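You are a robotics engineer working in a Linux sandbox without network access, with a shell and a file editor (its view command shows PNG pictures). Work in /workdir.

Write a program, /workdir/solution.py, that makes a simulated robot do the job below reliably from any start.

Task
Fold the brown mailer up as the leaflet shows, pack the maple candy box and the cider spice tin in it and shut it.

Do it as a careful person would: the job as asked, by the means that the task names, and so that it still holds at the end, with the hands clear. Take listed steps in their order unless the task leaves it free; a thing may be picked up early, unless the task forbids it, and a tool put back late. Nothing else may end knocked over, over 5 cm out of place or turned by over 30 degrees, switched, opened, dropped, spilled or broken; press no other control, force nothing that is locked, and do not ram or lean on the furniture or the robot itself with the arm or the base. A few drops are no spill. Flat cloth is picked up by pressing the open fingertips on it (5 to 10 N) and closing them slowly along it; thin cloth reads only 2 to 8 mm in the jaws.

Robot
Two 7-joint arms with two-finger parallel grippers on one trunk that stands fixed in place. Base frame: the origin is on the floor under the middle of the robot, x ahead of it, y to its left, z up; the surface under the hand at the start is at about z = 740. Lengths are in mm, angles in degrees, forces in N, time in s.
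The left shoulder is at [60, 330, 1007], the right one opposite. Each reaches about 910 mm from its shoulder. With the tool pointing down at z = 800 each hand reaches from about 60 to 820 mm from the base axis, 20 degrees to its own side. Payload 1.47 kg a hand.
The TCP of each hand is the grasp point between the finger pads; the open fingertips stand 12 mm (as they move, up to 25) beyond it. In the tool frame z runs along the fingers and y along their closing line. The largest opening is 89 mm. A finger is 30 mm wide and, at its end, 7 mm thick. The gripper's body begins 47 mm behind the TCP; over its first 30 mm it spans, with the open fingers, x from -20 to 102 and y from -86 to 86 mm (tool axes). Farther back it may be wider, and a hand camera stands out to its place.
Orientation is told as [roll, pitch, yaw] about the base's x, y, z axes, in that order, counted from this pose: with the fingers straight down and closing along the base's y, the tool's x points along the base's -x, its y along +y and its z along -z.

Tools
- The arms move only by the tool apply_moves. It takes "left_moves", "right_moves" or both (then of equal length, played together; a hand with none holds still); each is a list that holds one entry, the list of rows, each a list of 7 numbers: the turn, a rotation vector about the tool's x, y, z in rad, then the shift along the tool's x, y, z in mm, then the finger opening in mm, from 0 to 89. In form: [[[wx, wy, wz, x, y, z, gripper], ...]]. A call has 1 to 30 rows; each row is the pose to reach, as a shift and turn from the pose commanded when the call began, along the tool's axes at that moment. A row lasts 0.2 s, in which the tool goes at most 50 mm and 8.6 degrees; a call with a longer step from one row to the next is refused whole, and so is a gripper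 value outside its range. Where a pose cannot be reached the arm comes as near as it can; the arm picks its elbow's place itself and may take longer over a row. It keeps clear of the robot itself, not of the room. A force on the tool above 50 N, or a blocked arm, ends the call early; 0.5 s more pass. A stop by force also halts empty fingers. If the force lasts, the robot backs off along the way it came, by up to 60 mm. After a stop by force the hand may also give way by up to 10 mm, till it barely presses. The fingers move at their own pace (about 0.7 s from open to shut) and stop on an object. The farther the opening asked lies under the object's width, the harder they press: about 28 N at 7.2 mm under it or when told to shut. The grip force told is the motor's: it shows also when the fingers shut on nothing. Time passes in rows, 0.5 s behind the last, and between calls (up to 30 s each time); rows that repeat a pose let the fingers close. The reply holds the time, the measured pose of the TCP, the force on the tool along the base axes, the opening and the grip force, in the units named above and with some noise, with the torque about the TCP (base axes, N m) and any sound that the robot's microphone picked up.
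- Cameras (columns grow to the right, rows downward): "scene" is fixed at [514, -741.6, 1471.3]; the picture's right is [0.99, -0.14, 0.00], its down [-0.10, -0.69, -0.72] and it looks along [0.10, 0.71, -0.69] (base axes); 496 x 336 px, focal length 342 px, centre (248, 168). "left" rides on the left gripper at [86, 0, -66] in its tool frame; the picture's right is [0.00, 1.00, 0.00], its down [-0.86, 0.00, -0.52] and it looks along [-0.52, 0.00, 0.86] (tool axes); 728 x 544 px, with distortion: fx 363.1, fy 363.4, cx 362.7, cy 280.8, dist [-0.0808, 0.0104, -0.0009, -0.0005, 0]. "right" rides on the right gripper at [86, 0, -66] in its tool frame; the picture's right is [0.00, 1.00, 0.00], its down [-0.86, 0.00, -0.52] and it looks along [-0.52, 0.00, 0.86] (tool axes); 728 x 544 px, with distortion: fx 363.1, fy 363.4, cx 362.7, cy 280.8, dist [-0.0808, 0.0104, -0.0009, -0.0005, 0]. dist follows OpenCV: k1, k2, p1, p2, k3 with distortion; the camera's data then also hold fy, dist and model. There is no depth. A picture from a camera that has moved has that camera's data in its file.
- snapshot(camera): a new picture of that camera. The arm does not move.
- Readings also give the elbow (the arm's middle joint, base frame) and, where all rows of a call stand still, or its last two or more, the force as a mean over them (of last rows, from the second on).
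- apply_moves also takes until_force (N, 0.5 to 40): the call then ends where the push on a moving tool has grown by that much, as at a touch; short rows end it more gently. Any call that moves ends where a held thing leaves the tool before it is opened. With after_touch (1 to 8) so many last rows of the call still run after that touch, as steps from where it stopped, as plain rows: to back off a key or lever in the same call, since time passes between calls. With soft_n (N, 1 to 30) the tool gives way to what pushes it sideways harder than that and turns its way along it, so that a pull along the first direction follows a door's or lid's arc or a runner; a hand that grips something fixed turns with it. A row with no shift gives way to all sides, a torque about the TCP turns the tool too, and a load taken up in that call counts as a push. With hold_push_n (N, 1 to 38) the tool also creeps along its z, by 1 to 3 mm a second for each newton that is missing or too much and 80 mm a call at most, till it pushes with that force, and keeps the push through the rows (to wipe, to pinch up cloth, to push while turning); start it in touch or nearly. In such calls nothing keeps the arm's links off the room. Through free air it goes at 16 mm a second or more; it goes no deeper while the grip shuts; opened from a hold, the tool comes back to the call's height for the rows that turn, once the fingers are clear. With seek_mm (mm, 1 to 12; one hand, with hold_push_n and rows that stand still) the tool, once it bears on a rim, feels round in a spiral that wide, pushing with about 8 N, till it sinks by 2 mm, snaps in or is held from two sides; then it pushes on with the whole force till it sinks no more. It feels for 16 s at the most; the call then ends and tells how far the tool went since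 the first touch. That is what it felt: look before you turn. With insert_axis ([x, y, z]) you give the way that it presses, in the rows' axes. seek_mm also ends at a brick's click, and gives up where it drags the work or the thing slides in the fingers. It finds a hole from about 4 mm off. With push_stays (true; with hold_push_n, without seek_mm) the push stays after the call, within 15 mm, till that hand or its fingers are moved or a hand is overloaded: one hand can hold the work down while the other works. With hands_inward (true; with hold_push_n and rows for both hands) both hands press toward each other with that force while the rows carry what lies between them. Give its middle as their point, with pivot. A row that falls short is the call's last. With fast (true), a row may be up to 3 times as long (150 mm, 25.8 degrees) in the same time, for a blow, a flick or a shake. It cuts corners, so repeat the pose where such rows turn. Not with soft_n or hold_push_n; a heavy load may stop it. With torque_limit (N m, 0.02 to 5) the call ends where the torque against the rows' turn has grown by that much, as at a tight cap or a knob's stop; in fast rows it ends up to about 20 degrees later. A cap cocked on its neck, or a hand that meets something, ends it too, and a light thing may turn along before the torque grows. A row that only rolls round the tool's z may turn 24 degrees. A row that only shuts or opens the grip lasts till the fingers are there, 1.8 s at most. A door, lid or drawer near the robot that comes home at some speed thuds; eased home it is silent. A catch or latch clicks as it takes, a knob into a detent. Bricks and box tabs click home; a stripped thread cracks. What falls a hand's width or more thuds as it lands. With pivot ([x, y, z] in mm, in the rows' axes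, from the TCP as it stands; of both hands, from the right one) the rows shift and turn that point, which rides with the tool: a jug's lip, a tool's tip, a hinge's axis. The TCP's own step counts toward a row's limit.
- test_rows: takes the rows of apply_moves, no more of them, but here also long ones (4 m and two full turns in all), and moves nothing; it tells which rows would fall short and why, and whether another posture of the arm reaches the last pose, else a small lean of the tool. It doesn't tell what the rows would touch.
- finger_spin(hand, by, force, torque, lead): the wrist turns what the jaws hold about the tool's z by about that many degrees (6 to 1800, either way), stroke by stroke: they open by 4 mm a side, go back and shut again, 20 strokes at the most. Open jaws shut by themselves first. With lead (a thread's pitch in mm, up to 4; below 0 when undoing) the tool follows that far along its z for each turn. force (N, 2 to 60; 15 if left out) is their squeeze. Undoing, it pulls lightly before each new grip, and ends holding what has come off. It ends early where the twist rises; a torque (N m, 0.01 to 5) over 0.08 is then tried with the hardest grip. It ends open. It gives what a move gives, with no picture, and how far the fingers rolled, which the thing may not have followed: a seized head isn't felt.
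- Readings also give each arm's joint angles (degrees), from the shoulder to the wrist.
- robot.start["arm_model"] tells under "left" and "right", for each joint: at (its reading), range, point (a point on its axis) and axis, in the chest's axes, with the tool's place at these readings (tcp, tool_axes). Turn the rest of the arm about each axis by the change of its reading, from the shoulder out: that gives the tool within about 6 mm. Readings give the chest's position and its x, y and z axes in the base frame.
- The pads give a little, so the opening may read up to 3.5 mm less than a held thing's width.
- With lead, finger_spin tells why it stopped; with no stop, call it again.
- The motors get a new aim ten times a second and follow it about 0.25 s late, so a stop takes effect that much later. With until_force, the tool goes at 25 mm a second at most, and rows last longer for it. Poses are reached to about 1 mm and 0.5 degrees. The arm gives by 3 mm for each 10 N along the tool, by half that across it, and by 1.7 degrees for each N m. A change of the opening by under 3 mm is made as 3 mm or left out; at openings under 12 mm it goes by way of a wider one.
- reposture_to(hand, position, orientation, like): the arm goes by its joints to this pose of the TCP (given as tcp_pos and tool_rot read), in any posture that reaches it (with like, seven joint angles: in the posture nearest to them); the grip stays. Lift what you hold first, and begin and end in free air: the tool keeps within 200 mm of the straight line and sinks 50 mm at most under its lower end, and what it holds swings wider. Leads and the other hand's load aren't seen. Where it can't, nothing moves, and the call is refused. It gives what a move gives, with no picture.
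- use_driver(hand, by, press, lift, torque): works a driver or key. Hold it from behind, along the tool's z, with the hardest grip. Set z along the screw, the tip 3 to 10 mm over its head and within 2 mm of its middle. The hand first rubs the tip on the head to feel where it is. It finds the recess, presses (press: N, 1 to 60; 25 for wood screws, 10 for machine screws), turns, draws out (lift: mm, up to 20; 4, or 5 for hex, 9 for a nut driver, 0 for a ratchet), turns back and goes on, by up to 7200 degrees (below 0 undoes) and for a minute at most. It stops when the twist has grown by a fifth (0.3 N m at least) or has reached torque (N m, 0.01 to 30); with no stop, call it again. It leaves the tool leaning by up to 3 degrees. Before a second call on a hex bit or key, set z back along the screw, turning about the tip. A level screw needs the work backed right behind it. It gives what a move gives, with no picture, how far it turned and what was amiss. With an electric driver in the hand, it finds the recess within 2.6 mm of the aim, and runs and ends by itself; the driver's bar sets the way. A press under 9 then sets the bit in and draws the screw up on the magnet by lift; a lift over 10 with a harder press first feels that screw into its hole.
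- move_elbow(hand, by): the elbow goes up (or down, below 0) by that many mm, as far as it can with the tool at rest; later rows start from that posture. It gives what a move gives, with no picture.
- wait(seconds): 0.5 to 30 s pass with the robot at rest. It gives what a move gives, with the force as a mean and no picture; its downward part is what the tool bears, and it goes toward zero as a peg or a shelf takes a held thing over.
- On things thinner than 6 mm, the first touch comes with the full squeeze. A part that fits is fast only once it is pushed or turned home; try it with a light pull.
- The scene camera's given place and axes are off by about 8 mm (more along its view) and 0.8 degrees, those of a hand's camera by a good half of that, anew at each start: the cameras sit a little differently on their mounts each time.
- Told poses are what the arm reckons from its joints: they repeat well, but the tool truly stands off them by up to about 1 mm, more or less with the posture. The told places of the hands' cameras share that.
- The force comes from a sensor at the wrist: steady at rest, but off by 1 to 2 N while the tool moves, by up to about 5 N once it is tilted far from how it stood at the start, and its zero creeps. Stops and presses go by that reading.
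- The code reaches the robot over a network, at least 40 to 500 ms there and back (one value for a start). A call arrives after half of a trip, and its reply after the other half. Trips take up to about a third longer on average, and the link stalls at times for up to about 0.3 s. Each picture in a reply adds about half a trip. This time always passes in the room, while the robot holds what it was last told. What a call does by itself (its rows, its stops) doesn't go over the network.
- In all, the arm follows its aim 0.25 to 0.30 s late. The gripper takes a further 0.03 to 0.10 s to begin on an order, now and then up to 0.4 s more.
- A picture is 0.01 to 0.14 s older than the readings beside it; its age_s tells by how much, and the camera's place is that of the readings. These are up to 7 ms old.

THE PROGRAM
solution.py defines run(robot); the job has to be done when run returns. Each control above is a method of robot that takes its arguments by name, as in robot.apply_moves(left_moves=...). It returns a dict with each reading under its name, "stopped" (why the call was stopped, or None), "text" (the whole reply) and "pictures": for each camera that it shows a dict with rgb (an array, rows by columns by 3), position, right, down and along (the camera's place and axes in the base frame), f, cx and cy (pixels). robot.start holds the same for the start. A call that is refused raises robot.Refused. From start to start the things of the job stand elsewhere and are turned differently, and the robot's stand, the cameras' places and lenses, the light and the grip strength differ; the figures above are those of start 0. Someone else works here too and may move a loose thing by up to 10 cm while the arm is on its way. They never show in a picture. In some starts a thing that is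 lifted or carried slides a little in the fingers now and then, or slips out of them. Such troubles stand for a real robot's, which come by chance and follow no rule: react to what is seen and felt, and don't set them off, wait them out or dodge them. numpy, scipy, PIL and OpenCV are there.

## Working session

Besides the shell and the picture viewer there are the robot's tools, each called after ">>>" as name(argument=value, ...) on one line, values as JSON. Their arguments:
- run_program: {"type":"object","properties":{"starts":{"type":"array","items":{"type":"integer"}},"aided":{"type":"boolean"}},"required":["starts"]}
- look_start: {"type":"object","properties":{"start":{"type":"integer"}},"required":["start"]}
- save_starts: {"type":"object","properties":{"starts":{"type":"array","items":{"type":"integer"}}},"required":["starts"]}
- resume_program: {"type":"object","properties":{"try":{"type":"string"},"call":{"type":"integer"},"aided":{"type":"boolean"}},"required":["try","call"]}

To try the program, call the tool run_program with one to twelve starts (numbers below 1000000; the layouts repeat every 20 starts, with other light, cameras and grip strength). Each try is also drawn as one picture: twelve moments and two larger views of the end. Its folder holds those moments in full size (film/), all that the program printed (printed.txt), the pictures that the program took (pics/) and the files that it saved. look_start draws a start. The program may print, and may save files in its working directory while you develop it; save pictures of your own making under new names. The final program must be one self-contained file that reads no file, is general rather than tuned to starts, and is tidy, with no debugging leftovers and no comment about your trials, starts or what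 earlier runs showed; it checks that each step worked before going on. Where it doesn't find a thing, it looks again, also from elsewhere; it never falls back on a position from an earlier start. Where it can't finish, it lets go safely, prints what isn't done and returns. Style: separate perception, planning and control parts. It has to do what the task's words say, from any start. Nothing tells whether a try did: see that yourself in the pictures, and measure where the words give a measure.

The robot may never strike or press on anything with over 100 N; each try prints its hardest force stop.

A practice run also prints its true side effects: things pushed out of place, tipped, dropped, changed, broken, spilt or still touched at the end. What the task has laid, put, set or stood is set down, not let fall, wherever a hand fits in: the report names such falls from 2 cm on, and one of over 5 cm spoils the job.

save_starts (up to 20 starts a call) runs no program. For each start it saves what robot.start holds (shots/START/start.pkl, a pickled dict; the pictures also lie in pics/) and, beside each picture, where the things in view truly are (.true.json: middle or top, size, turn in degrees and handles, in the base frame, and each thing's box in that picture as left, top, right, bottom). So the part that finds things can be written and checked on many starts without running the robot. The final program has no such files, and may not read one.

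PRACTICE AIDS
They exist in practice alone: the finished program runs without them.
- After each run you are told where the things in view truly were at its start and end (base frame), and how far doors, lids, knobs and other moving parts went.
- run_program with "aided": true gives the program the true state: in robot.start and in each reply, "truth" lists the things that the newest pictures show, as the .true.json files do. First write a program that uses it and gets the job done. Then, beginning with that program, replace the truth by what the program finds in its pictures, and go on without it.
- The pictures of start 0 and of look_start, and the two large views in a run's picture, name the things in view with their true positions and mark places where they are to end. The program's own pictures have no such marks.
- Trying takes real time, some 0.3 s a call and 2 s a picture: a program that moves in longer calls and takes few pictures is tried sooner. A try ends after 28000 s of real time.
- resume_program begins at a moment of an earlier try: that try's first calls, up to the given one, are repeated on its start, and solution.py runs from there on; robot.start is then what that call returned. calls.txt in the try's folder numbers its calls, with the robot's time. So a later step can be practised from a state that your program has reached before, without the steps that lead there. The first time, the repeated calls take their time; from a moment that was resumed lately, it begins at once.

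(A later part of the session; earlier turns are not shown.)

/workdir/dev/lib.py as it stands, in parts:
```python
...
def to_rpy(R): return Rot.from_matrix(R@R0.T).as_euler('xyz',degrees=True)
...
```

View /workdir/pics/a.png

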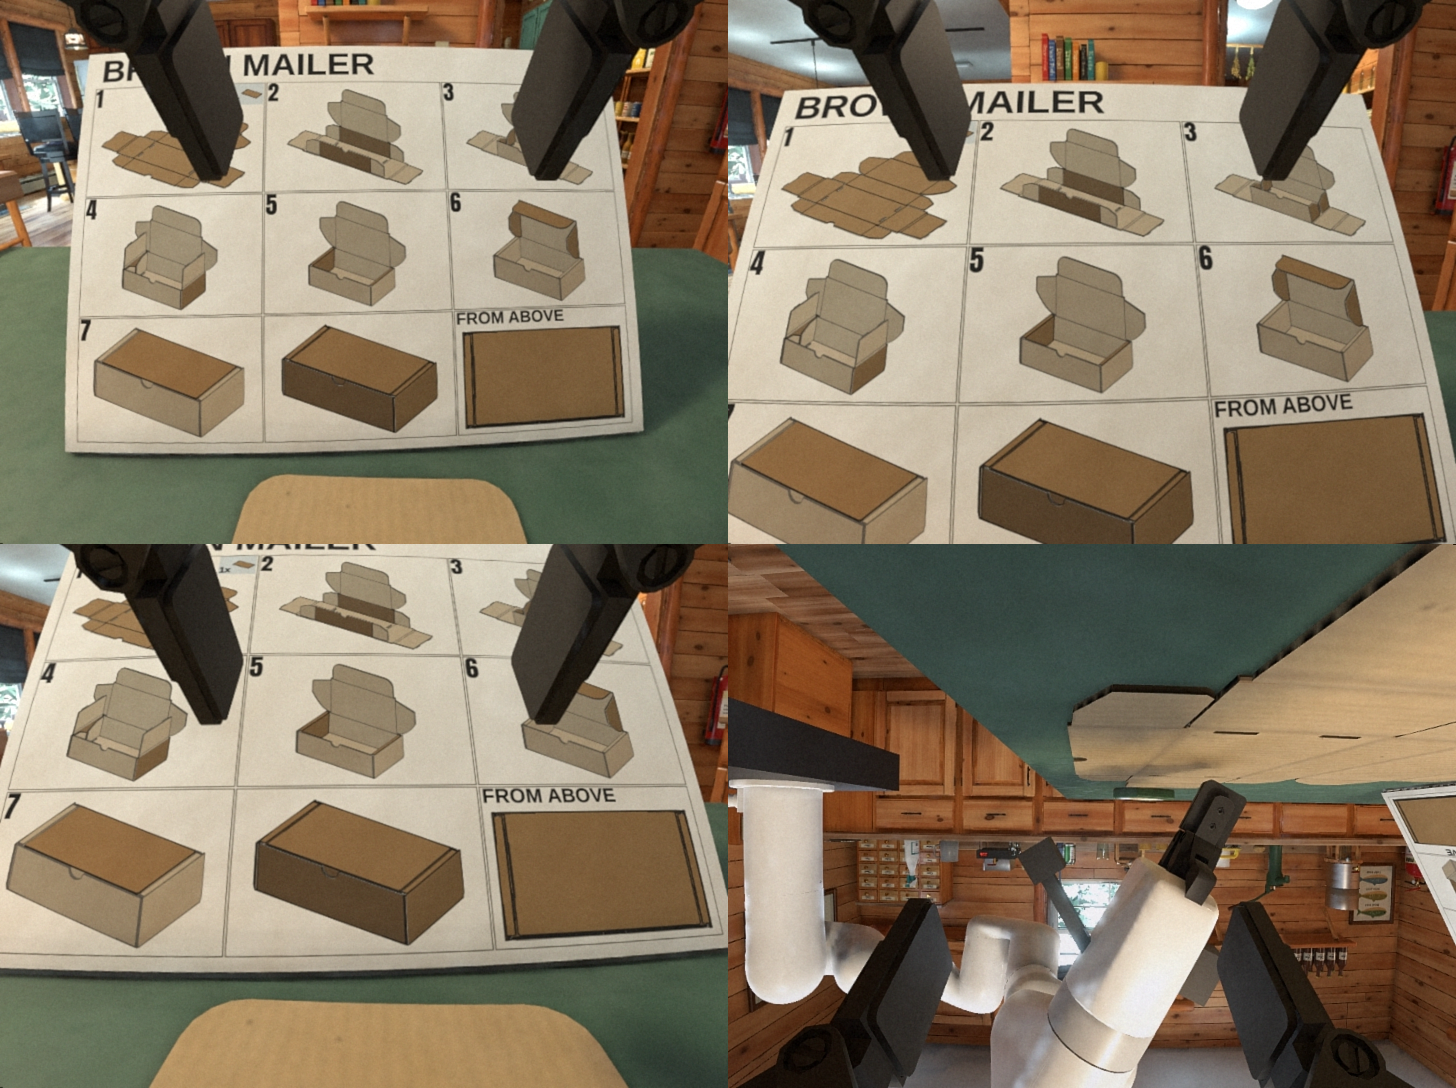

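View /workdir/pics/b.png

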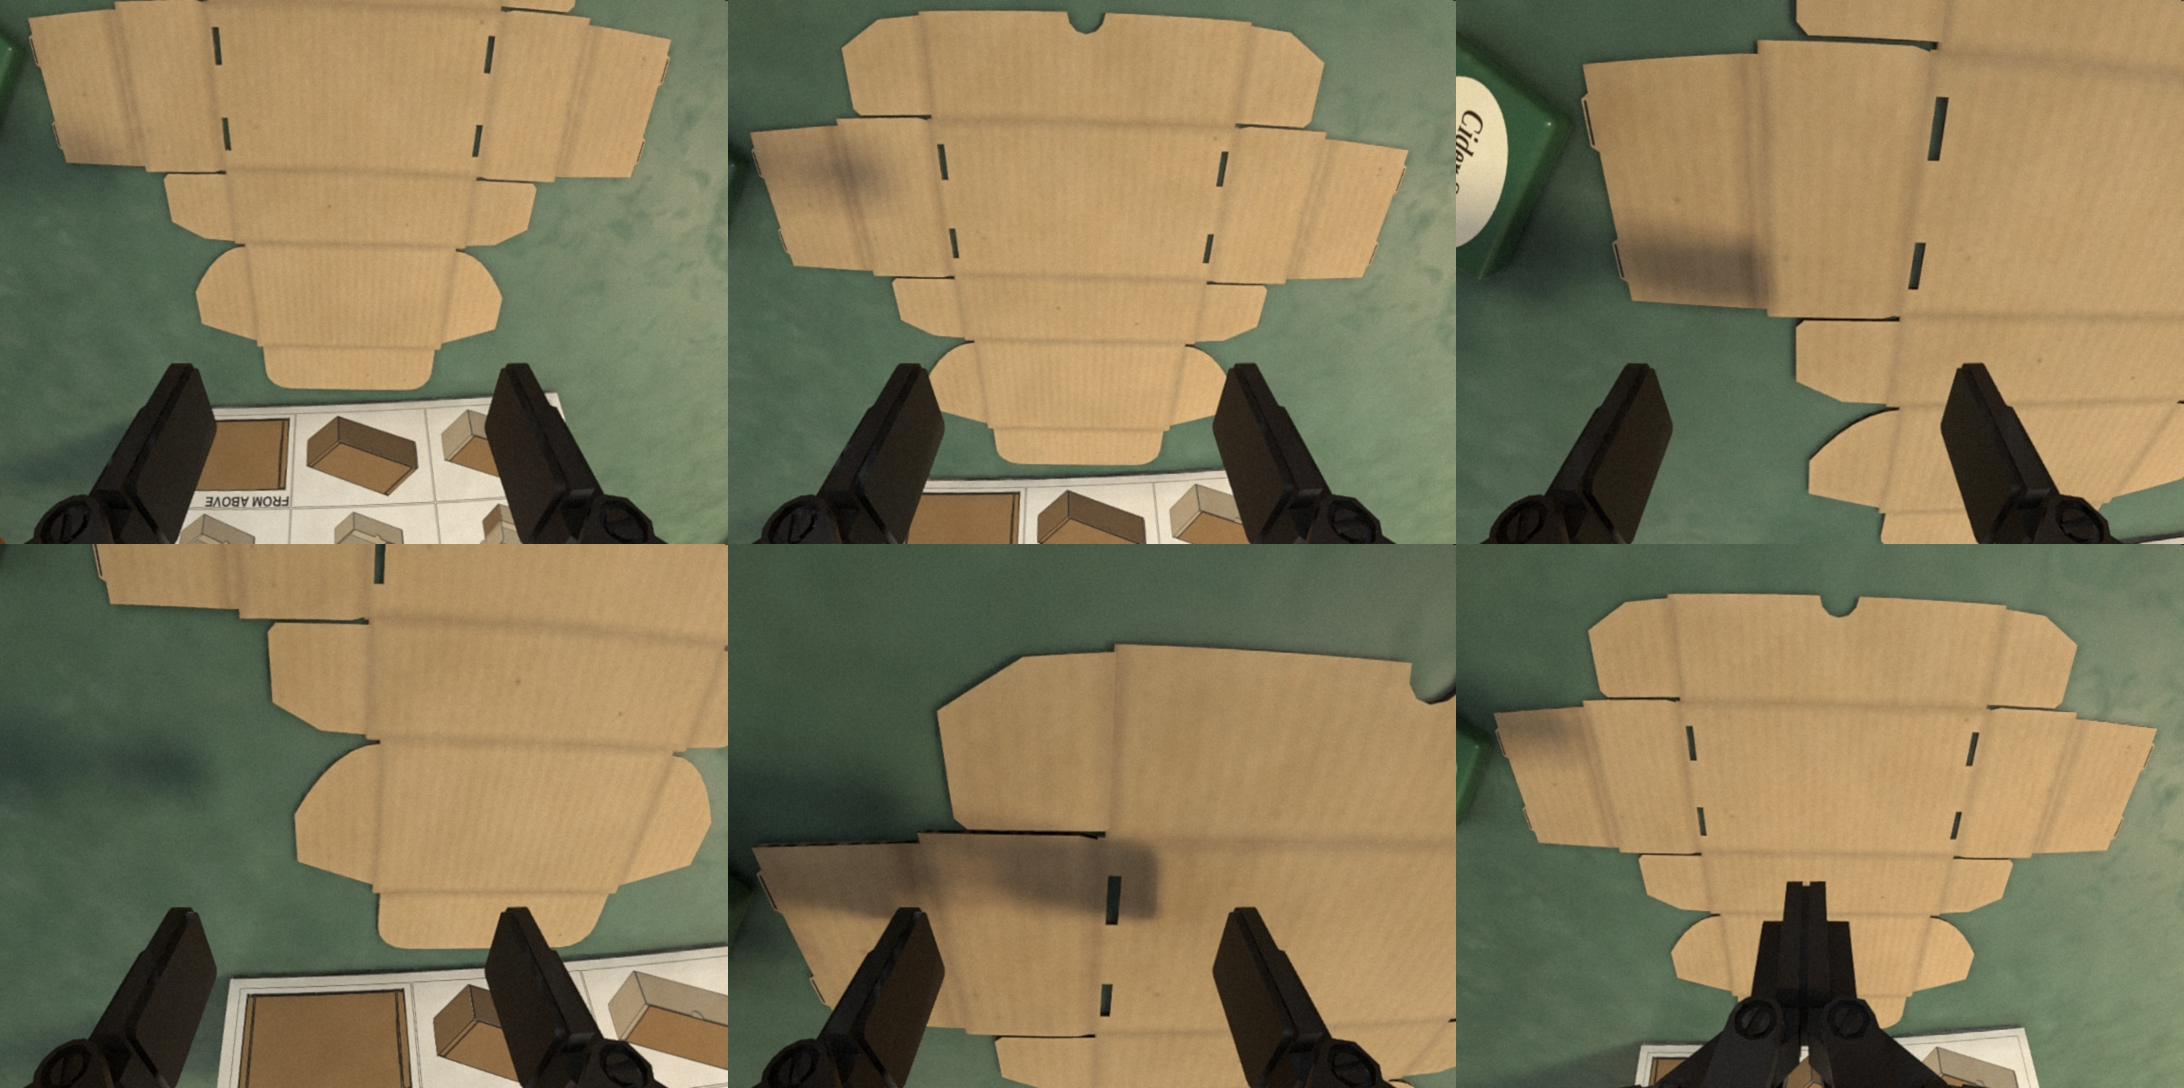

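```bash
cd /workdir; cat > dev/vis.py <<'EOF'
import numpy as np, json, cv2
def load(path):
    c=json.load(open(path.replace('.png','.json')))
    c={k:(np.array(v,float) if isinstance(v,list) else v) for k,v in c.items()}
    c['rgb']=cv2.imread(path)[:,:,::-1].copy(); return c
def project(c,P):
    d=np.asarray(P,float)-c['position']
    z=d@c['along']; x=d@c['right']/z; y=d@c['down']/z
    if 'dist' in c:
        k1,k2,p1,p2,k3=c['dist']; r2=x*x+y*y; k=1+k1*r2+k2*r2*r2+k3*r2**3
        x,y=x*k+2*p1*x*y+p2*(r2+2*x*x), y*k+p1*(r2+2*y*y)+2*p2*x*y
    return np.stack([c['cx']+c['f']*x, c['cy']+c.get('fy',c['f'])*y],-1)
def ray(c,px):
    px=np.asarray(px,float).reshape(-1,1,2)
    K=np.array([[c['f'],0,c['cx']],[0,c.get('fy',c['f']),c['cy']],[0,0,1]])
    n=cv2.undistortPointsIter(px,K,np.array(c.get('dist',np.zeros(5))),None,None,(3,50,1e-9)).reshape(-1,2)
    return n[:,:1]*c['right']+n[:,1:]*c['down']+c['along']
def ortho(c,O,eu,ev,ur,vr,s):
    u=np.arange(ur[0],ur[1],1/s); v=np.arange(vr[0],vr[1],1/s)
    P=O+u[:,None,None]*eu+v[None,:,None]*ev
    q=project(c,P).astype(np.float32)
    return cv2.remap(c['rgb'],q[...,0],q[...,1],cv2.INTER_CUBIC)
EOF
python3 - <<'EOF'
import sys; sys.path.insert(0,'dev')
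from vis import *
a=np.radians(-1.25)
eu=np.array([np.cos(a),np.sin(a),0]); ev=np.array([-np.sin(a),np.cos(a),0])
c=load('runs/004_start0/pics/014_right.png')
s=3.5
im=ortho(c,np.array([600.2,-109.1,743]),eu,ev,(-130,290),(-240,240),s).copy()
for u in range(-120,290,20):
    y=int(round((u+130)*s)); cv2.line(im,(0,y),(im.shape[1],y),(0,0,255) if u%100==0 else (90,90,200),1); cv2.putText(im,str(u),(0,y),0,0.5,(255,255,0))
for v in range(-220,240,20):
    x=int(round((v+240)*s)); cv2.line(im,(x,0),(x,im.shape[0]),(0,0,255) if v%100==0 else (90,90,200),1); cv2.putText(im,str(v),(x,12),0,0.5,(255,255,0))
cv2.imwrite('pics/a.png',im[:,:,::-1])
# contour
im=ortho(c,np.array([600.2,-109.1,743]),eu,ev,(-130,290),(-240,240),s).astype(float)
m=((im[...,0]-im[...,1]>5)&(im[...,0]>110)&(im[...,0]-im[...,2]>35)).astype(np.uint8)
cs,h=cv2.findContours(m,cv2.RETR_CCOMP,cv2.CHAIN_APPROX_NONE)
for k in sorted(cs,key=cv2.contourArea)[::-1][:7]:
    p=cv2.approxPolyDP(k,3,True)[:,0]/s
    print([(round(b-130,1),round(a-240,1)) for a,b in p.tolist()])
EOF
```

```text
[(-47.1, -228.0), (-45.7, -229.1), (-38.3, -229.1), (-36.0, -231.1), (-21.7, -230.0), (-18.6, -231.4), (-16.0, -229.1), (19.1, -230.0), (21.7, -232.6), (24.9, -231.1), (36.0, -231.1), (38.0, -232.6), (41.7, -230.0), (50.0, -229.4), (52.9, -167.1), (56.9, -165.4), (57.7, -163.1), (57.4, -111.4), (56.0, -106.6), (56.9, -102.3), (59.1, -103.7), (59.4, -148.9), (63.7, -152.9), (97.7, -152.6), (111.4, -128.3), (113.1, -103.7), (115.4, -102.0), (116.3, -94.9), (118.0, -96.0), (121.4, -108.9), (128.6, -119.4), (138.0, -128.9), (154.0, -140.3), (160.0, -141.4), (197.1, -139.1), (199.7, -138.0), (212.6, -98.3), (214.3, -96.3), (220.3, -94.9), (222.3, -90.9), (248.3, -91.1), (259.1, -89.4), (267.1, -84.0), (271.7, -78.0), (274.0, -60.6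), (272.9, -43.4), (272.3, 53.1), (270.3, 61.4), (266.0, 67.7), (257.7, 73.1), (252.6, 74.3), (222.0, 74.9), (220.3, 75.7), (218.3, 80.0), (212.6, 81.1), (198.6, 120.9), (196.9, 121.7), (151.1, 122.6), (146.6, 120.9), (127.1, 104.3), (121.7, 96.6), (118.6, 88.6), (117.4, 81.1), (115.7, 80.3), (115.1, 87.1), (112.3, 91.7), (111.1, 112.3), (98.3, 135.4), (95.4, 137.4), (63.4, 137.4), (59.1, 134.3), (58.9, 88.9), (56.6, 88.6), (57.7, 148.3), (53.4, 151.4), (50.9, 212.0), (41.7, 213.1), (38.6, 215.7), (22.0, 215.7), (18.0, 212.9), (-13.1, 213.1), (-17.4, 216.0), (-27.1, 216.3), (-33.4, 216.0), (-37.4, 213.1), (-45.7, 212.3), (-49.1, 152.6), (-53.4, 149.1), (-53.4, 97.7), (-52.0, 92.6), (-53.4, 89.1), (-55.1, 90.6), (-54.6, 134.0), (-58.6, 138.0), (-92.6, 137.7), (-106.9, 113.1), (-108.3, 91.1), (-110.6, 88.3), (-111.1, 5.7), (-102.6, 0.9), (-100.3, -6.6), (-101.7, -11.4), (-106.0, -15.4), (-111.1, -17.4), (-111.7, -98.6), (-109.4, -103.7), (-108.3, -126.0), (-94.3, -151.4), (-59.7, -151.7), (-56.3, -148.0), (-56.0, -102.3), (-53.4, -102.3), (-54.3, -164.3), (-50.0, -166.0)]
[(-38.3, -100.0), (-37.7, -96.0), (-15.4, -96.6), (-15.7, -100.6)]
[(-37.7, 85.1), (-36.6, 87.4), (-15.1, 86.9), (-14.9, 83.7), (-36.9, 82.9)]
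[(18.6, -99.4), (19.7, -96.3), (41.4, -97.1), (40.9, -100.9), (21.1, -101.1)]
[(18.9, 86.3), (20.3, 87.1), (40.9, 86.9), (41.4, 85.7), (40.6, 82.6), (19.7, 82.9)]
[(286.6, 139.4), (289.7, 141.1), (289.7, 150.9), (284.6, 148.0)]
[(-21.1, -164.9), (-20.9, -163.1)]
```

View /workdir/pics/a.png

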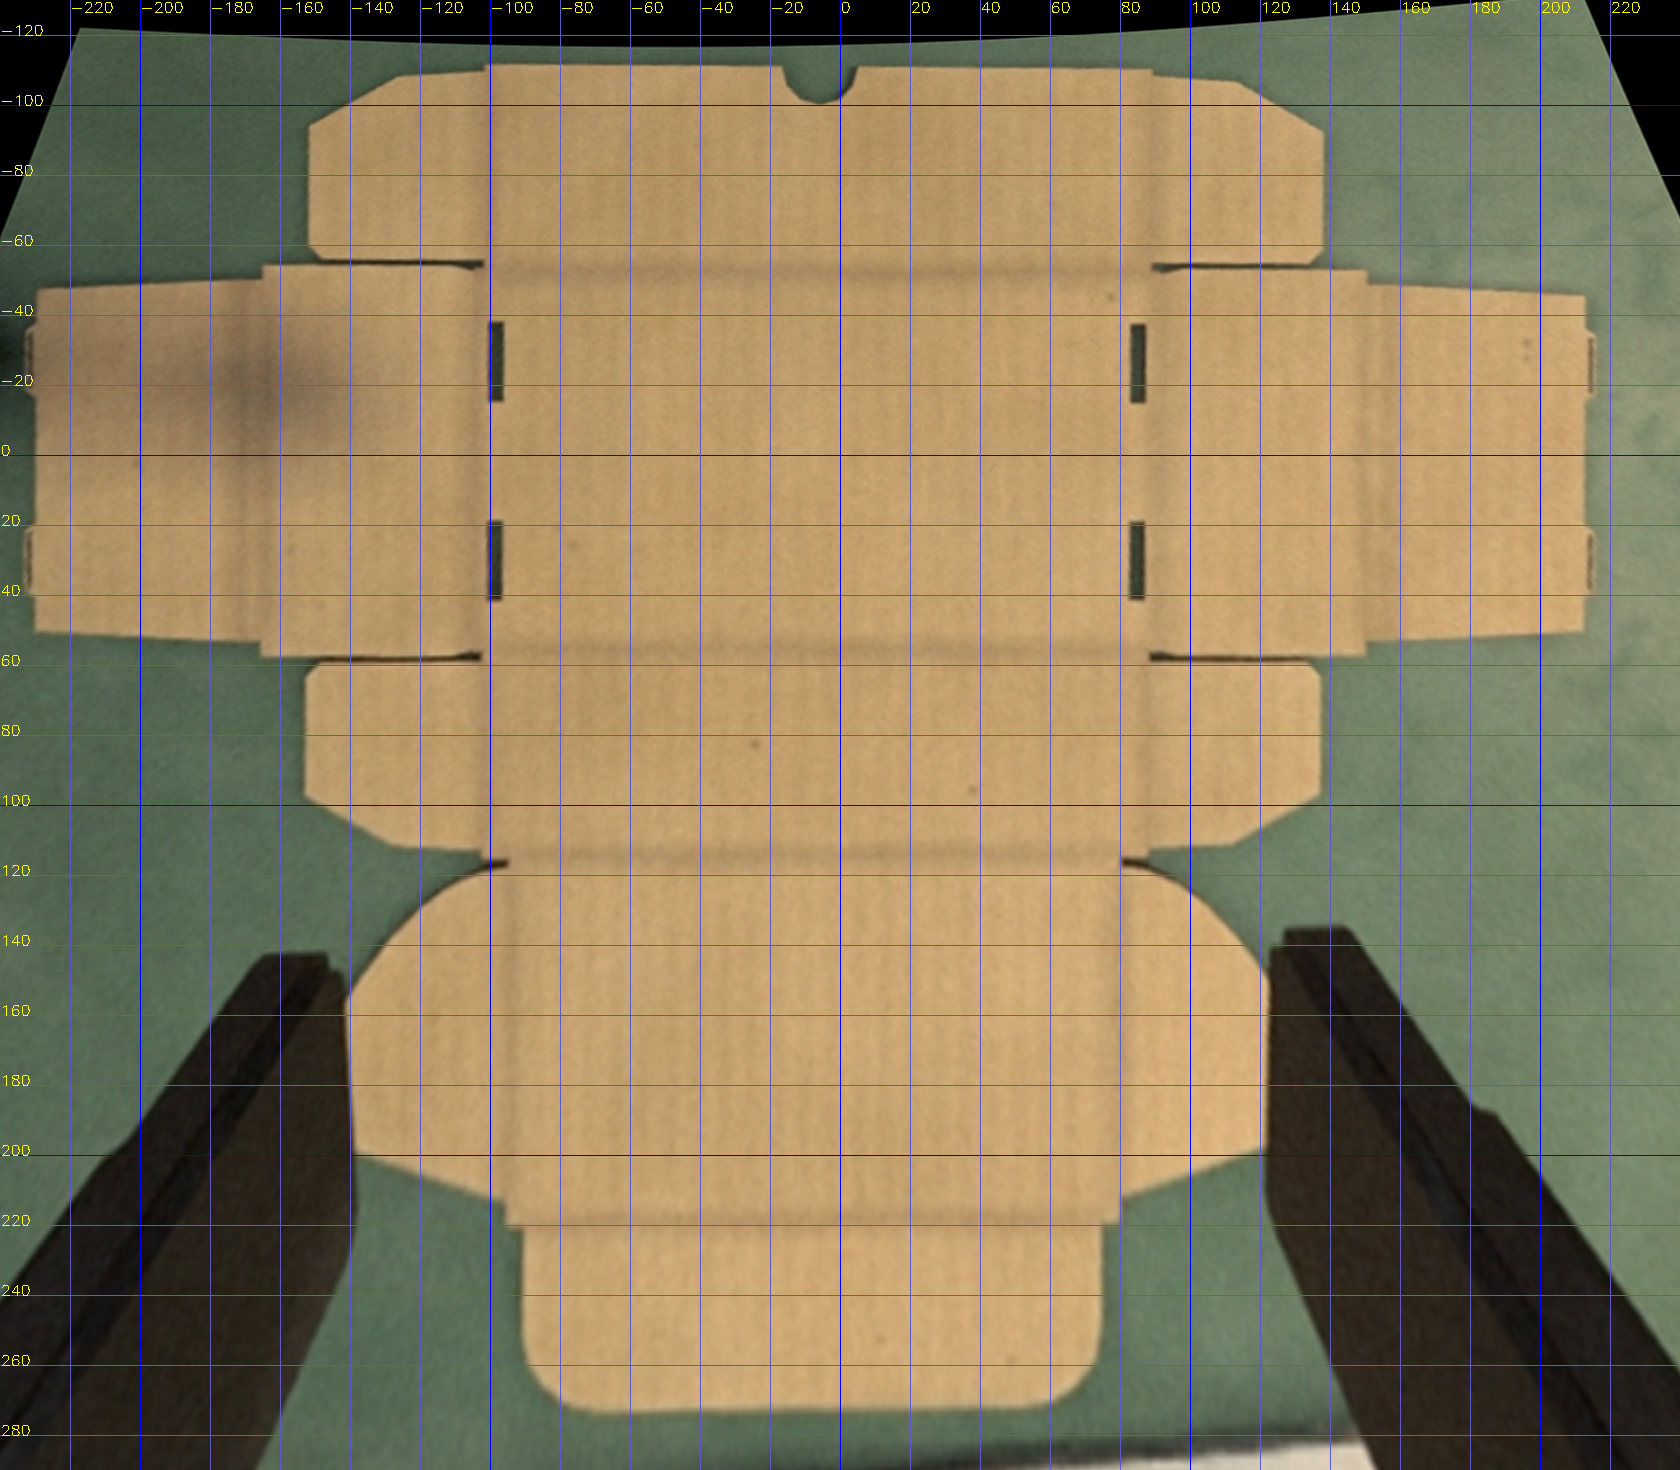

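```bash
cd /workdir; cat > dev/kin.py <<'EOF'
import numpy as np, math
from scipy.spatial.transform import Rotation as Rot
def _rod(a,t):
    K=np.array([[0,-a[2],a[1]],[a[2],0,-a[0]],[-a[1],a[0],0]]); return np.eye(3)+math.sin(t)*K+(1-math.cos(t))*K@K
class Arm:
    def __init__(s,start,h):
        m=start['arm_model'][h]; c=np.array(start['chest position'])
        s.q0=np.array(m['at']); s.lim=np.array(m['range']); s.pt=np.array(m['point'])+c
        s.ax=np.array(m['axis']); s.ax/=np.linalg.norm(s.ax,axis=1)[:,None]
        s.tcp=np.array(m['tcp'])+c; s.R=Rot.from_matrix(np.array(m['tool_axes']).T).as_matrix()
    def fk(s,q):
        R=np.eye(3); t=np.zeros(3); P=[];A=[]
        for i in range(7):
            P.append(R@s.pt[i]+t); A.append(R@s.ax[i])
            r=_rod(s.ax[i],math.radians(q[i]-s.q0[i])); t=t+R@(s.pt[i]-r@s.pt[i]); R=R@r
        return R@s.tcp+t,R@s.R,np.array(P),np.array(A)
    def ik(s,p,R,q,it=60,qref=None,margin=3):
        q=np.array(q,float)
        for k in range(it):
            pp,RR,P,A=s.fk(q)
            e=np.r_[(p-pp)/300,Rot.from_matrix(R@RR.T).as_rotvec()]
            if np.linalg.norm(e)<1e-4 and (qref is None or k>15): break
            J=np.vstack([np.cross(A,pp-P).T/300,A.T])
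            Ji=J.T@np.linalg.inv(J@J.T+1e-3*np.eye(6))
            d=Ji@e
            if qref is not None and k<it-15: d+=(np.eye(7)-Ji@J)@np.radians(qref-q)*0.3
            m=np.abs(d).max()
            if m>0.3: d*=0.3/m
            q=np.clip(q+np.degrees(d),s.lim[:,0]+margin,s.lim[:,1]-margin)
        pp,RR,P,A=s.fk(q)
        return q,np.linalg.norm(p-pp),math.degrees(np.linalg.norm(Rot.from_matrix(R@RR.T).as_rotvec()))
EOF
python3 - <<'EOF'
import sys,pickle; sys.path.insert(0,'dev')
from kin import *; from lib import *
d=pickle.load(open('shots/0/start.pkl','rb'))
a=Arm(d,'right'); l=Arm(d,'left')
np.set_printoptions(precision=1,suppress=True)
p,R,P,A=a.fk([175.2, -56.9, -133.7, 57.1, -61.6, 51.6, -136.6]); print(p,to_rpy(R))
p,R,P,A=l.fk([-38.1, 71.0, 63.6, 96.0, -176.5, -36.2, -95.5]); print(p,to_rpy(R))
for arm in (a,l):
    p,R,P,A=arm.fk(np.zeros(7)); print(p,R);print(P,A)
for i in range(20):
    d=pickle.load(open(f'shots/{i}/start.pkl','rb')); print(i,d['left_joint angles'],d['right_joint angles'])
EOF
```

```text
[ 829.8 -110.5  959.9] [ -0.2 -34.6   0.3]
[499.6  61.1 830.3] [ -0.  -60.  -90.2]
[ -41.2 -329.9 1889.4] [[-1. -0.  0.]
 [ 0. -1. -0.]
 [ 0. -0.  1.]]
[[  60.  -329.9 1007.1]
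 [  60.  -329.9 1007.1]
 [  60.  -329.9 1300.1]
 [ 112.5 -329.8 1300.1]
 [  34.9 -329.9 1642.6]
 [  34.9 -329.9 1642.6]
 [ -41.2 -329.9 1739.6]] [[ 0.  0.  1.]
 [ 0.  1.  0.]
 [ 0. -0.  1.]
 [ 0.  1.  0.]
 [-0. -0.  1.]
 [ 0.  1.  0.]
 [ 0. -0.  1.]]
[ -41.1  330.2 1889.4] [[-1. -0.  0.]
 [ 0. -1.  0.]
 [ 0.  0.  1.]]
[[  60.   330.1 1007.1]
 [  60.   330.1 1007.1]
 [  60.   330.1 1300.1]
 [ 112.5  330.1 1300.1]
 [  35.   330.2 1642.6]
 [  35.   330.2 1642.6]
 [ -41.   330.2 1739.7]] [[ 0.  0. -1.]
 [-0.  1.  0.]
 [ 0.  0. -1.]
 [ 0.  1.  0.]
 [-0. -0. -1.]
 [ 0.  1.  0.]
 [-0. -0. -1.]]
0 [46.6, -12.7, -7.2, 112.7, -1.6, 79.8, -140.2] [79.5, -29.2, -63.8, 126.1, -27.7, 70.2, -150.9]
1 [60.7, -28.0, -33.1, 119.5, -14.9, 84.7, -147.9] [8.7, 8.4, 22.7, 89.5, -3.3, 82.8, -148.3]
2 [31.7, -6.5, -2.6, 115.9, -0.3, 70.6, -150.8] [83.0, -21.7, -66.5, 123.5, -21.7, 67.1, -153.0]
3 [36.6, -10.4, 2.9, 110.7, 0.6, 79.4, -140.7] [76.9, -26.4, -60.0, 125.5, -24.2, 70.3, -151.6]
4 [-53.1, -15.1, 8.2, 123.5, 2.2, 71.5, 134.1] [80.0, -31.5, -47.8, 123.7, -23.1, 79.6, -138.7]
5 [39.7, -14.1, -13.7, 115.1, -3.4, 78.6, -152.9] [-68.6, 25.0, 96.0, 112.1, -26.2, 72.4, -143.6]
6 [39.4, -11.1, -13.3, 125.1, -2.8, 65.7, -152.4] [75.4, -41.1, -41.8, 122.2, -26.0, 90.9, -139.0]
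7 [36.0, -9.5, 4.0, 109.1, 0.7, 80.3, -140.3] [110.9, -41.5, -87.7, 101.4, -41.9, 83.0, -149.8]
8 [-27.4, 17.3, 39.0, 94.4, -11.3, 72.3, -166.1] [81.7, -29.3, -47.2, 117.3, -21.2, 84.1, -139.2]
9 [52.6, -11.1, -23.4, 112.0, -4.5, 78.3, -149.5] [84.5, -25.8, -50.3, 118.1, -19.9, 79.7, -139.1]
10 [74.9, -14.9, -44.0, 119.9, -10.8, 71.2, -144.7] [73.6, -25.1, -57.9, 123.3, -22.2, 72.1, -154.5]
11 [34.5, -29.8, -16.6, 127.5, -8.3, 81.2, -158.8] [55.5, -10.7, -25.9, 114.1, -4.8, 75.6, -148.7]
12 [40.0, -13.2, -13.3, 113.6, -3.1, 79.2, -152.5] [79.5, -32.6, -45.3, 118.4, -22.5, 86.1, -139.2]
13 [40.6, -7.3, -11.8, 119.2, -1.6, 67.9, -150.5] [77.0, -36.8, -44.0, 122.3, -24.7, 86.3, -139.0]
14 [39.1, -14.6, -14.3, 124.7, -3.8, 69.5, -153.4] [-37.2, 7.8, -3.3, 101.8, 0.4, 70.5, 139.3]
15 [39.9, -12.5, -1.3, 111.4, -0.3, 81.1, -141.4] [73.6, -41.7, -41.2, 123.7, -26.0, 90.2, -139.6]
16 [60.9, -22.3, -22.2, 119.0, -8.3, 81.9, -138.5] [-43.9, -14.9, -3.1, 123.9, -0.8, 70.9, 133.4]
17 [-23.9, 7.4, -13.5, 96.8, 1.8, 75.8, 142.2] [91.2, -26.7, -67.6, 119.6, -25.7, 73.0, -146.1]
18 [53.8, -10.1, -24.5, 114.1, -4.2, 75.3, -148.9] [-87.0, -24.2, 73.3, 112.2, 23.7, 76.4, 158.7]
19 [27.1, -3.2, 3.4, 117.7, 0.2, 65.6, -149.6] [78.0, -35.0, -44.3, 120.1, -23.7, 86.8, -139.2]
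```

```bash
cd /workdir; cat > dev/lib.py <<'EOF'
import numpy as np, math, json, pickle, time
from scipy.spatial.transform import Rotation as Rot
np.set_printoptions(precision=1,suppress=True,linewidth=200)
R0=np.diag([-1.,1.,-1.])
def rpy(r=0,p=0,y=0): return Rot.from_euler('xyz',[r,p,y],degrees=True).as_matrix()@R0
def to_rpy(R): return Rot.from_matrix(R@R0.T).as_euler('xyz',degrees=True)
def rot(axis,deg):
    a=np.array(axis,float); return Rot.from_rotvec(a/np.linalg.norm(a)*math.radians(deg)).as_matrix()
def V(*a): return np.array(a,float)
X,Y,Z=np.eye(3)
def ang(Ra,Rb): return math.degrees(np.linalg.norm(Rot.from_matrix(Ra.T@Rb).as_rotvec()))
SHORT={'front wall':'FW','back wall':'BW','left front ear':'LFE','right front ear':'RFE','left back ear':'LBE','right back ear':'RBE','left outer wall':'LO','left wall top':'LT','left inner wall':'LI','right outer wall':'RO','right wall top':'RT','right inner wall':'RI','lid':'LID','left lid wing':'LW','right lid wing':'RW','tuck flap':'TF'}
class Bot:
    def __init__(s,robot):
        s.r=robot; s.last=robot.start; s.cmd={}; s.grip={}; s.truth={}; s.fresh={}; s.n=0
        s.take(robot.start)
        for h in ('left','right'):
            s.cmd[h]=s.meas(h); s.grip[h]=min(89,max(0,s.last[h+'_gripper_width']))
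    def take(s,rep):
        if 'left_tcp_pos' in rep: s.last=rep
        tr=rep.get('truth')
        if tr:
            s.fresh={t['name']:t for t in tr}
            s.truth.update(s.fresh)
        return rep
    def meas(s,h): return V(*s.last[h+'_tcp_pos']), rpy(*s.last[h+'_tool_rot'])
    def force(s,h): return V(*s.last[h+'_force'])
    def snap(s,c): s.n+=1; return s.take(s.r.snapshot(camera=c))
    def interp(s,h,wps,v=40,w=7.5):
        p,R=s.cmd[h]; g=s.grip[h]; out=[]
        for wp in wps:
            p1=p if wp[0] is None else V(*wp[0]); R1=R if wp[1] is None else wp[1]; g1=g if wp[2] is None else wp[2]
            vv=wp[3] if len(wp)>3 else v
            rv=Rot.from_matrix(R.T@R1).as_rotvec()
            n=max(1,math.ceil(np.linalg.norm(p1-p)/vv-1e-6),math.ceil(math.degrees(np.linalg.norm(rv))/w-1e-6))
            for i in range(1,n+1):
                out.append((p+(p1-p)*i/n,R@Rot.from_rotvec(rv*i/n).as_matrix(),g+(g1-g)*i/n))
            p,R,g=p1,R1,g1
        return out
    def rows(s,h,path):
        p0,R0_=s.cmd[h]
        return [[*map(float,Rot.from_matrix(R0_.T@R).as_rotvec()),*map(float,R0_.T@(p-p0)),float(g)] for p,R,g in path]
    def play(s,paths,**kw):
        n=max(len(p) for p in paths.values())
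        paths={h:p+[p[-1]]*(n-len(p)) for h,p in paths.items()}
        for i in range(0,n,30):
            a={h+'_moves':[s.rows(h,p[i:i+30])] for h,p in paths.items()}
            s.n+=1
            rep=s.take(s.r.apply_moves(**a,**kw))
            for h,p in paths.items():
                e=p[i:i+30][-1]; s.cmd[h]=(e[0],e[1]); s.grip[h]=e[2]
            extra=[l for l in rep['text'].split('\n') if not any(l.startswith(k) for k in ('t:','left_','right_','chest','left joints allow','right joints allow'))]
            if extra: print('  NOTE',s.n,extra)
            if rep['stopped']:
                for h in paths: s.cmd[h]=s.meas(h)
                break
            bad=False
            for h in paths:
                p,R=s.meas(h)
                if np.linalg.norm(p-s.cmd[h][0])>2.5+0.35*np.linalg.norm(s.force(h)) or ang(R,s.cmd[h][1])>3:
                    if not kw: print('  SHORT',h,p-s.cmd[h][0],round(ang(R,s.cmd[h][1]),1),s.last[h+'_joint angles'])
                    s.cmd[h]=(p,R); bad=True
            if bad: break
        return rep
    def go(s,h,*wps,v=40,**kw):
        return s.play({h:s.interp(h,wps,v)},**kw)
    def go2(s,l,r,v=40,**kw):
        return s.play({'left':s.interp('left',l,v),'right':s.interp('right',r,v)},**kw)
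    def repost(s,h,p,R,like=None):
        s.n+=1
        kw={} if like is None else {'like':[float(a) for a in like]}
        rep=s.take(s.r.reposture_to(hand=h,position=[float(a) for a in p],orientation=[float(a) for a in to_rpy(R)],**kw))
        s.cmd[h]=s.meas(h); return rep
    def st(s,h,tag=''):
        L=s.last; p,R=s.meas(h)
        print(f"[{s.n}] {tag} t={L['t']:.1f} {h[0]}",L[h+'_tcp_pos'],'err',np.round(p-s.cmd[h][0],1),'rot',L[h+'_tool_rot'],'F',L[h+'_force'],'w',L[h+'_gripper_width'],'J',[round(a) for a in L[h+'_joint angles']])
    def tr(s,tag=''):
        o=[]
        for n,k in SHORT.items():
            t=s.fresh.get('brown mailer '+n)
            if t: o.append(f"{k}={t['now']:.0f}")
        m=s.fresh.get('brown mailer')
        print(f'[{s.n}] {tag}',' '.join(o), (m['centre'],m['yaw'],m['tilt']) if m else '')
EOF
cat > dev/sheet.py <<'EOF'
import sys,glob,os
from PIL import Image, ImageDraw
# usage: sheet.py [run|last] cols scale [filter...]  
run=sys.argv[1]
if run=='last': run=sorted(glob.glob('/workdir/runs/*'))[-1]
else: run=glob.glob('/workdir/runs/'+run+'*')[0]
cols=int(sys.argv[2]); sc=float(sys.argv[3])
fs=[f for f in sorted(glob.glob(run+'/pics/*.png')) if not os.path.basename(f).startswith('000_')]
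if len(sys.argv)>4:
    a=sys.argv[4]
    if ':' in a:
        i,j=a.split(':'); fs=fs[int(i) if i else None:int(j) if j else None]
    else: fs=[f for f in fs if any(k in os.path.basename(f) for k in sys.argv[4:])]
w,h=int(728*sc),int(544*sc)
W=Image.new('RGB',(w*cols,h*((len(fs)+cols-1)//cols)))
for k,f in enumerate(fs):
    im=Image.open(f).convert('RGB')
    if 'scene' in f: im=im.resize((w,int(w*336/496)),Image.LANCZOS)
    else: im=im.resize((w,h),Image.LANCZOS)
    ImageDraw.Draw(im).text((4,4),os.path.basename(f)[:-4],fill=(255,255,0))
    W.paste(im,(w*(k%cols),h*(k//cols)))
W.save('/workdir/pics/a.png'); print(run,len(fs),W.size)
EOF
cat > solution.py <<'EOF'
import sys
sys.path.insert(0,'/workdir/dev')
from lib import *
def run(robot):
    b=Bot(robot)
    RL=rot(X,-59)@rpy(0,0,-90)
    b.go2([([500,150,1000],rpy(),89)],[([500,-100,940],rpy(0,0,0),0)])
    b.go('left',([500,40,960],RL,89))
    b.snap('left'); b.st('left'); b.st('right')
    b.go('right',(None,rpy(0,0,90),0))
    b.snap('left');b.st('right')
    for g in (30,60,89):
        b.go('right',(None,None,g),(None,None,g),(None,None,g))
        b.snap('left');b.st('right')
    b.go('left',([500,200,1000],RL,89))
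    for g in (0,30,60,89):
        b.go('right',([560,-140,790],rpy(),g),(None,None,g),(None,None,g),(None,None,g))
        b.go('right',([560,-140,745],rpy(),g,3),until_force=3)
        b.st('right','touch %d'%g)
        r=b.take(robot.wait(seconds=0.5)); b.st('right')
        b.go('right',(b.cmd['right'][0]+[0,0,20],None,None)); b.st('right')
EOF
```

```text
(no output)
```

>>> run_program(starts=[0])

```text
start 0: the program ran to its end; ended at 43 s after 28 calls; force stops 0; side effects: none; picture: runs/005_start0/film.png
truly, at the start (base frame, mm): brown mailer middle [600.0, -109.0, 741.0], turned -91.0 degrees; maple candy box middle [568.0, 284.0, 748.0], turned -34.0 degrees; brown mailer inside top [604.0, -109.0, 743.0], turned -91.0 degrees; cider spice tin middle [582.0, -384.0, 748.0], turned -41.0 degrees; brown mailer right front ear middle [516.0, -226.0, 741.0], turned to -0.0 degrees (shut 90.0, open 0.0); brown mailer right inner wall middle [597.0, -302.0, 741.0], turned to 0.0 degrees (shut 90.0, open 0.0); brown mailer right wall top middle [597.0, -270.0, 741.0], turned to 0.0 degrees (shut 90.0, open 0.0); brown mailer right outer wall middle [598.0, -237.0, 741.0], turned to -0.0 degrees (shut 90.0, open 0.0); brown mailer front wall middle [517.0, -108.0, 741.0], turned to 0.0 degrees (shut 90.0, open 0.0); brown mailer right back ear middle [680.0, -229.0, 741.0], turned to 0.0 degrees (shut 90.0, open 0.0); brown mailer back wall middle [684.0, -111.0, 741.0], turned to -0.0 degrees (shut 90.0, open 0.0); brown mailer left front ear middle [520.0, 11.0, 741.0], turned to -0.0 degrees (shut 90.0, open 0.0); brown mailer right lid wing middle [764.0, -221.0, 741.0], turned to 0.0 degrees (shut 90.0, open 0.0); brown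 mailer left inner wall middle [604.0, 84.0, 741.0], turned to 0.0 degrees (shut 90.0, open 0.0); brown mailer left wall top middle [603.0, 52.0, 741.0], turned to 0.0 degrees (shut 90.0, open 0.0); brown mailer left outer wall middle [603.0, 19.0, 741.0], turned to -0.0 degrees (shut 90.0, open 0.0)
truly, at the end (base frame, mm): brown mailer middle [601.0, -109.0, 742.0], turned -91.0 degrees; maple candy box middle [568.0, 284.0, 748.0], turned -34.0 degrees; brown mailer inside top [605.0, -109.0, 743.0], turned -91.0 degrees; cider spice tin middle [582.0, -384.0, 748.0], turned -41.0 degrees; brown mailer front wall middle [517.0, -108.0, 742.0], turned to 0.0 degrees (shut 90.0, open 0.0); brown mailer right front ear middle [516.0, -226.0, 742.0], turned to 0.0 degrees (shut 90.0, open 0.0); brown mailer right outer wall middle [598.0, -237.0, 742.0], turned to 0.0 degrees (shut 90.0, open 0.0); brown mailer back wall middle [684.0, -111.0, 742.0], turned to -0.0 degrees (shut 90.0, open 0.0); brown mailer right wall top middle [598.0, -270.0, 742.0], turned to -0.0 degrees (shut 90.0, open 0.0); brown mailer right back ear middle [681.0, -229.0, 742.0], turned to 0.0 degrees (shut 90.0, open 0.0); brown mailer left front ear middle [521.0, 11.0, 742.0], turned to 0.0 degrees (shut 90.0, open 0.0); brown mailer left outer wall middle [603.0, 19.0, 742.0], turned to 0.0 degrees (shut 90.0, open 0.0); brown mailer right inner wall middle [597.0, -302.0, 742.0], turned to -0.0 degrees (shut 90.0, open 0.0); brown mailer left back ear middle [685.0, 8.0, 742.0], turned to 0.0 degrees (shut 90.0, open 0.0); brown mailer left wall top middle [604.0, 52.0, 742.0], turned to -0.0 degrees (shut 90.0, open 0.0); brown mailer lid middle [766.0, -112.0, 741.0], turned to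 0.0 degrees (shut 90.0, open 0.0)
truly, parts that move: brown mailer right front ear turns from 90 (shut) to 0 (open) degrees: -0 at the start, -0 to -0 on the way, 0 at the end; brown mailer right inner wall turns from 90 (shut) to 0 (open) degrees: 0 at the start, 0 to 0 on the way, -0 at the end; brown mailer right wall top turns from 90 (shut) to 0 (open) degrees: 0 at the start, 0 to 0 on the way, -0 at the end; brown mailer right outer wall turns from 90 (shut) to 0 (open) degrees: -0 at the start, -0 to -0 on the way, 0 at the end; brown mailer front wall turns from 90 (shut) to 0 (open) degrees: 0 at the start, 0 to 0 on the way, 0 at the end; brown mailer right back ear turns from 90 (shut) to 0 (open) degrees: 0 at the start, 0 to 0 on the way, 0 at the end; brown mailer back wall turns from 90 (shut) to 0 (open) degrees: -0 at the start, -0 to -0 on the way, -0 at the end; brown mailer left front ear turns from 90 (shut) to 0 (open) degrees: -0 at the start, -0 to -0 on the way, 0 at the end
-132.4  -28.5] 25.8 [125.0, -115.7, -65.5, 130.3, -89.1, 78.4, -175.7]
  NOTE 14 ["stopped in row 10 (right hand): the force on the tool changed by as much as was asked; the commanded pose now lies on the row's line, as far along as the tool got"]
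[14] touch 0 t=21.9 r [559.4, -139.7, 766.7] err [0. 0. 0.] rot [0.0, 0.4, 0.0] F [0.0, 0.0, 0.6] w 0.0 J [139, -97, -84, 107, -95, 98, -115]
[14]  t=23.0 r [559.4, -139.7, 766.7] err [0. 0. 0.] rot [0.0, 0.4, 0.0] F [-0.2, -0.1, 0.4] w 0.0 J [139, -97, -84, 107, -95, 98, -115]
[15]  t=23.8 r [559.5, -139.9, 786.2] err [ 0.1 -0.2 -0.5] rot [0.1, 0.4, 0.0] F [0.1, -0.1, -0.1] w 0.0 J [139, -95, -83, 106, -93, 99, -115]
  NOTE 17 ["stopped in row 10 (right hand): the force on the tool changed by as much as was asked; the commanded pose now lies on the row's line, as far along as the tool got"]
[17] touch 30 t=27.8 r [559.6, -139.9, 767.1] err [0. 0. 0.] rot [0.0, -0.1, 0.1] F [-0.4, 0.0, 0.5] w 30.0 J [138, -97, -84, 107, -95, 97, -115]
[17]  t=28.9 r [559.6, -139.9, 767.2] err [0.  0.  0.1] rot [0.0, -0.1, 0.1] F [-0.3, 0.0, 0.4] w 30.0 J [138, -97, -84, 107, -95, 97, -115]
[18]  t=29.9 r [559.8, -140.2, 786.9] err [ 0.2 -0.3 -0.2] rot [0.0, -0.1, 0.1] F [0.0, 0.1, -0.1] w 30.0 J [139, -95, -83, 107, -93, 98, -115]
  NOTE 20 ["stopped in row 11 (right hand): the force on the tool changed by as much as was asked; the commanded pose now lies on the row's line, as far along as the tool got"]
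[20] touch 60 t=34.1 r [560.7, -140.0, 763.4] err [0. 0. 0.] rot [0.0, -0.1, 0.1] F [-0.3, 0.1, 0.6] w 60.0 J [138, -97, -85, 107, -95, 97, -115]
[20]  t=35.2 r [560.6, -140.0, 763.4] err [-0.1  0.   0. ] rot [0.0, -0.1, 0.1] F [-0.1, 0.1, 0.4] w 60.0 J [138, -97, -85, 107, -95, 97, -115]
[21]  t=36.8 r [561.2, -140.4, 783.3] err [ 0.5 -0.4 -0.1] rot [0.0, -0.1, 0.1] F [-0.1, 0.1, -0.1] w 60.0 J [139, -95, -83, 107, -93, 98, -115]
  NOTE 23 ["stopped in row 14 (right hand): the force on the tool changed by as much as was asked; the commanded pose now lies on the row's line, as far along as the tool got"]
[23] touch 89 t=41.5 r [560.0, -140.5, 754.4] err [0. 0. 0.] rot [0.0, 0.0, -0.4] F [-0.3, 0.3, 0.7] w 88.8 J [138, -97, -86, 107, -96, 96, -115]
[23]  t=42.6 r [560.1, -140.5, 754.5] err [0.1 0.  0.1] rot [0.0, -0.1, -0.4] F [-0.3, 0.0, 0.5] w 88.8 J [138, -97, -86, 107, -96, 96, -115]
[24]  t=43.4 r [560.4, -140.7, 774.5] err [ 0.4 -0.2  0.1] rot [0.0, -0.1, -0.5] F [-0.3, 0.2, 0.3] w 88.8 J [138, -96, -84, 107, -94, 97, -115]
```

```bash
cd /workdir; python3 dev/sheet.py last 3 1
```

```text
/workdir/runs/005_start0 5 (2184, 1088)
```

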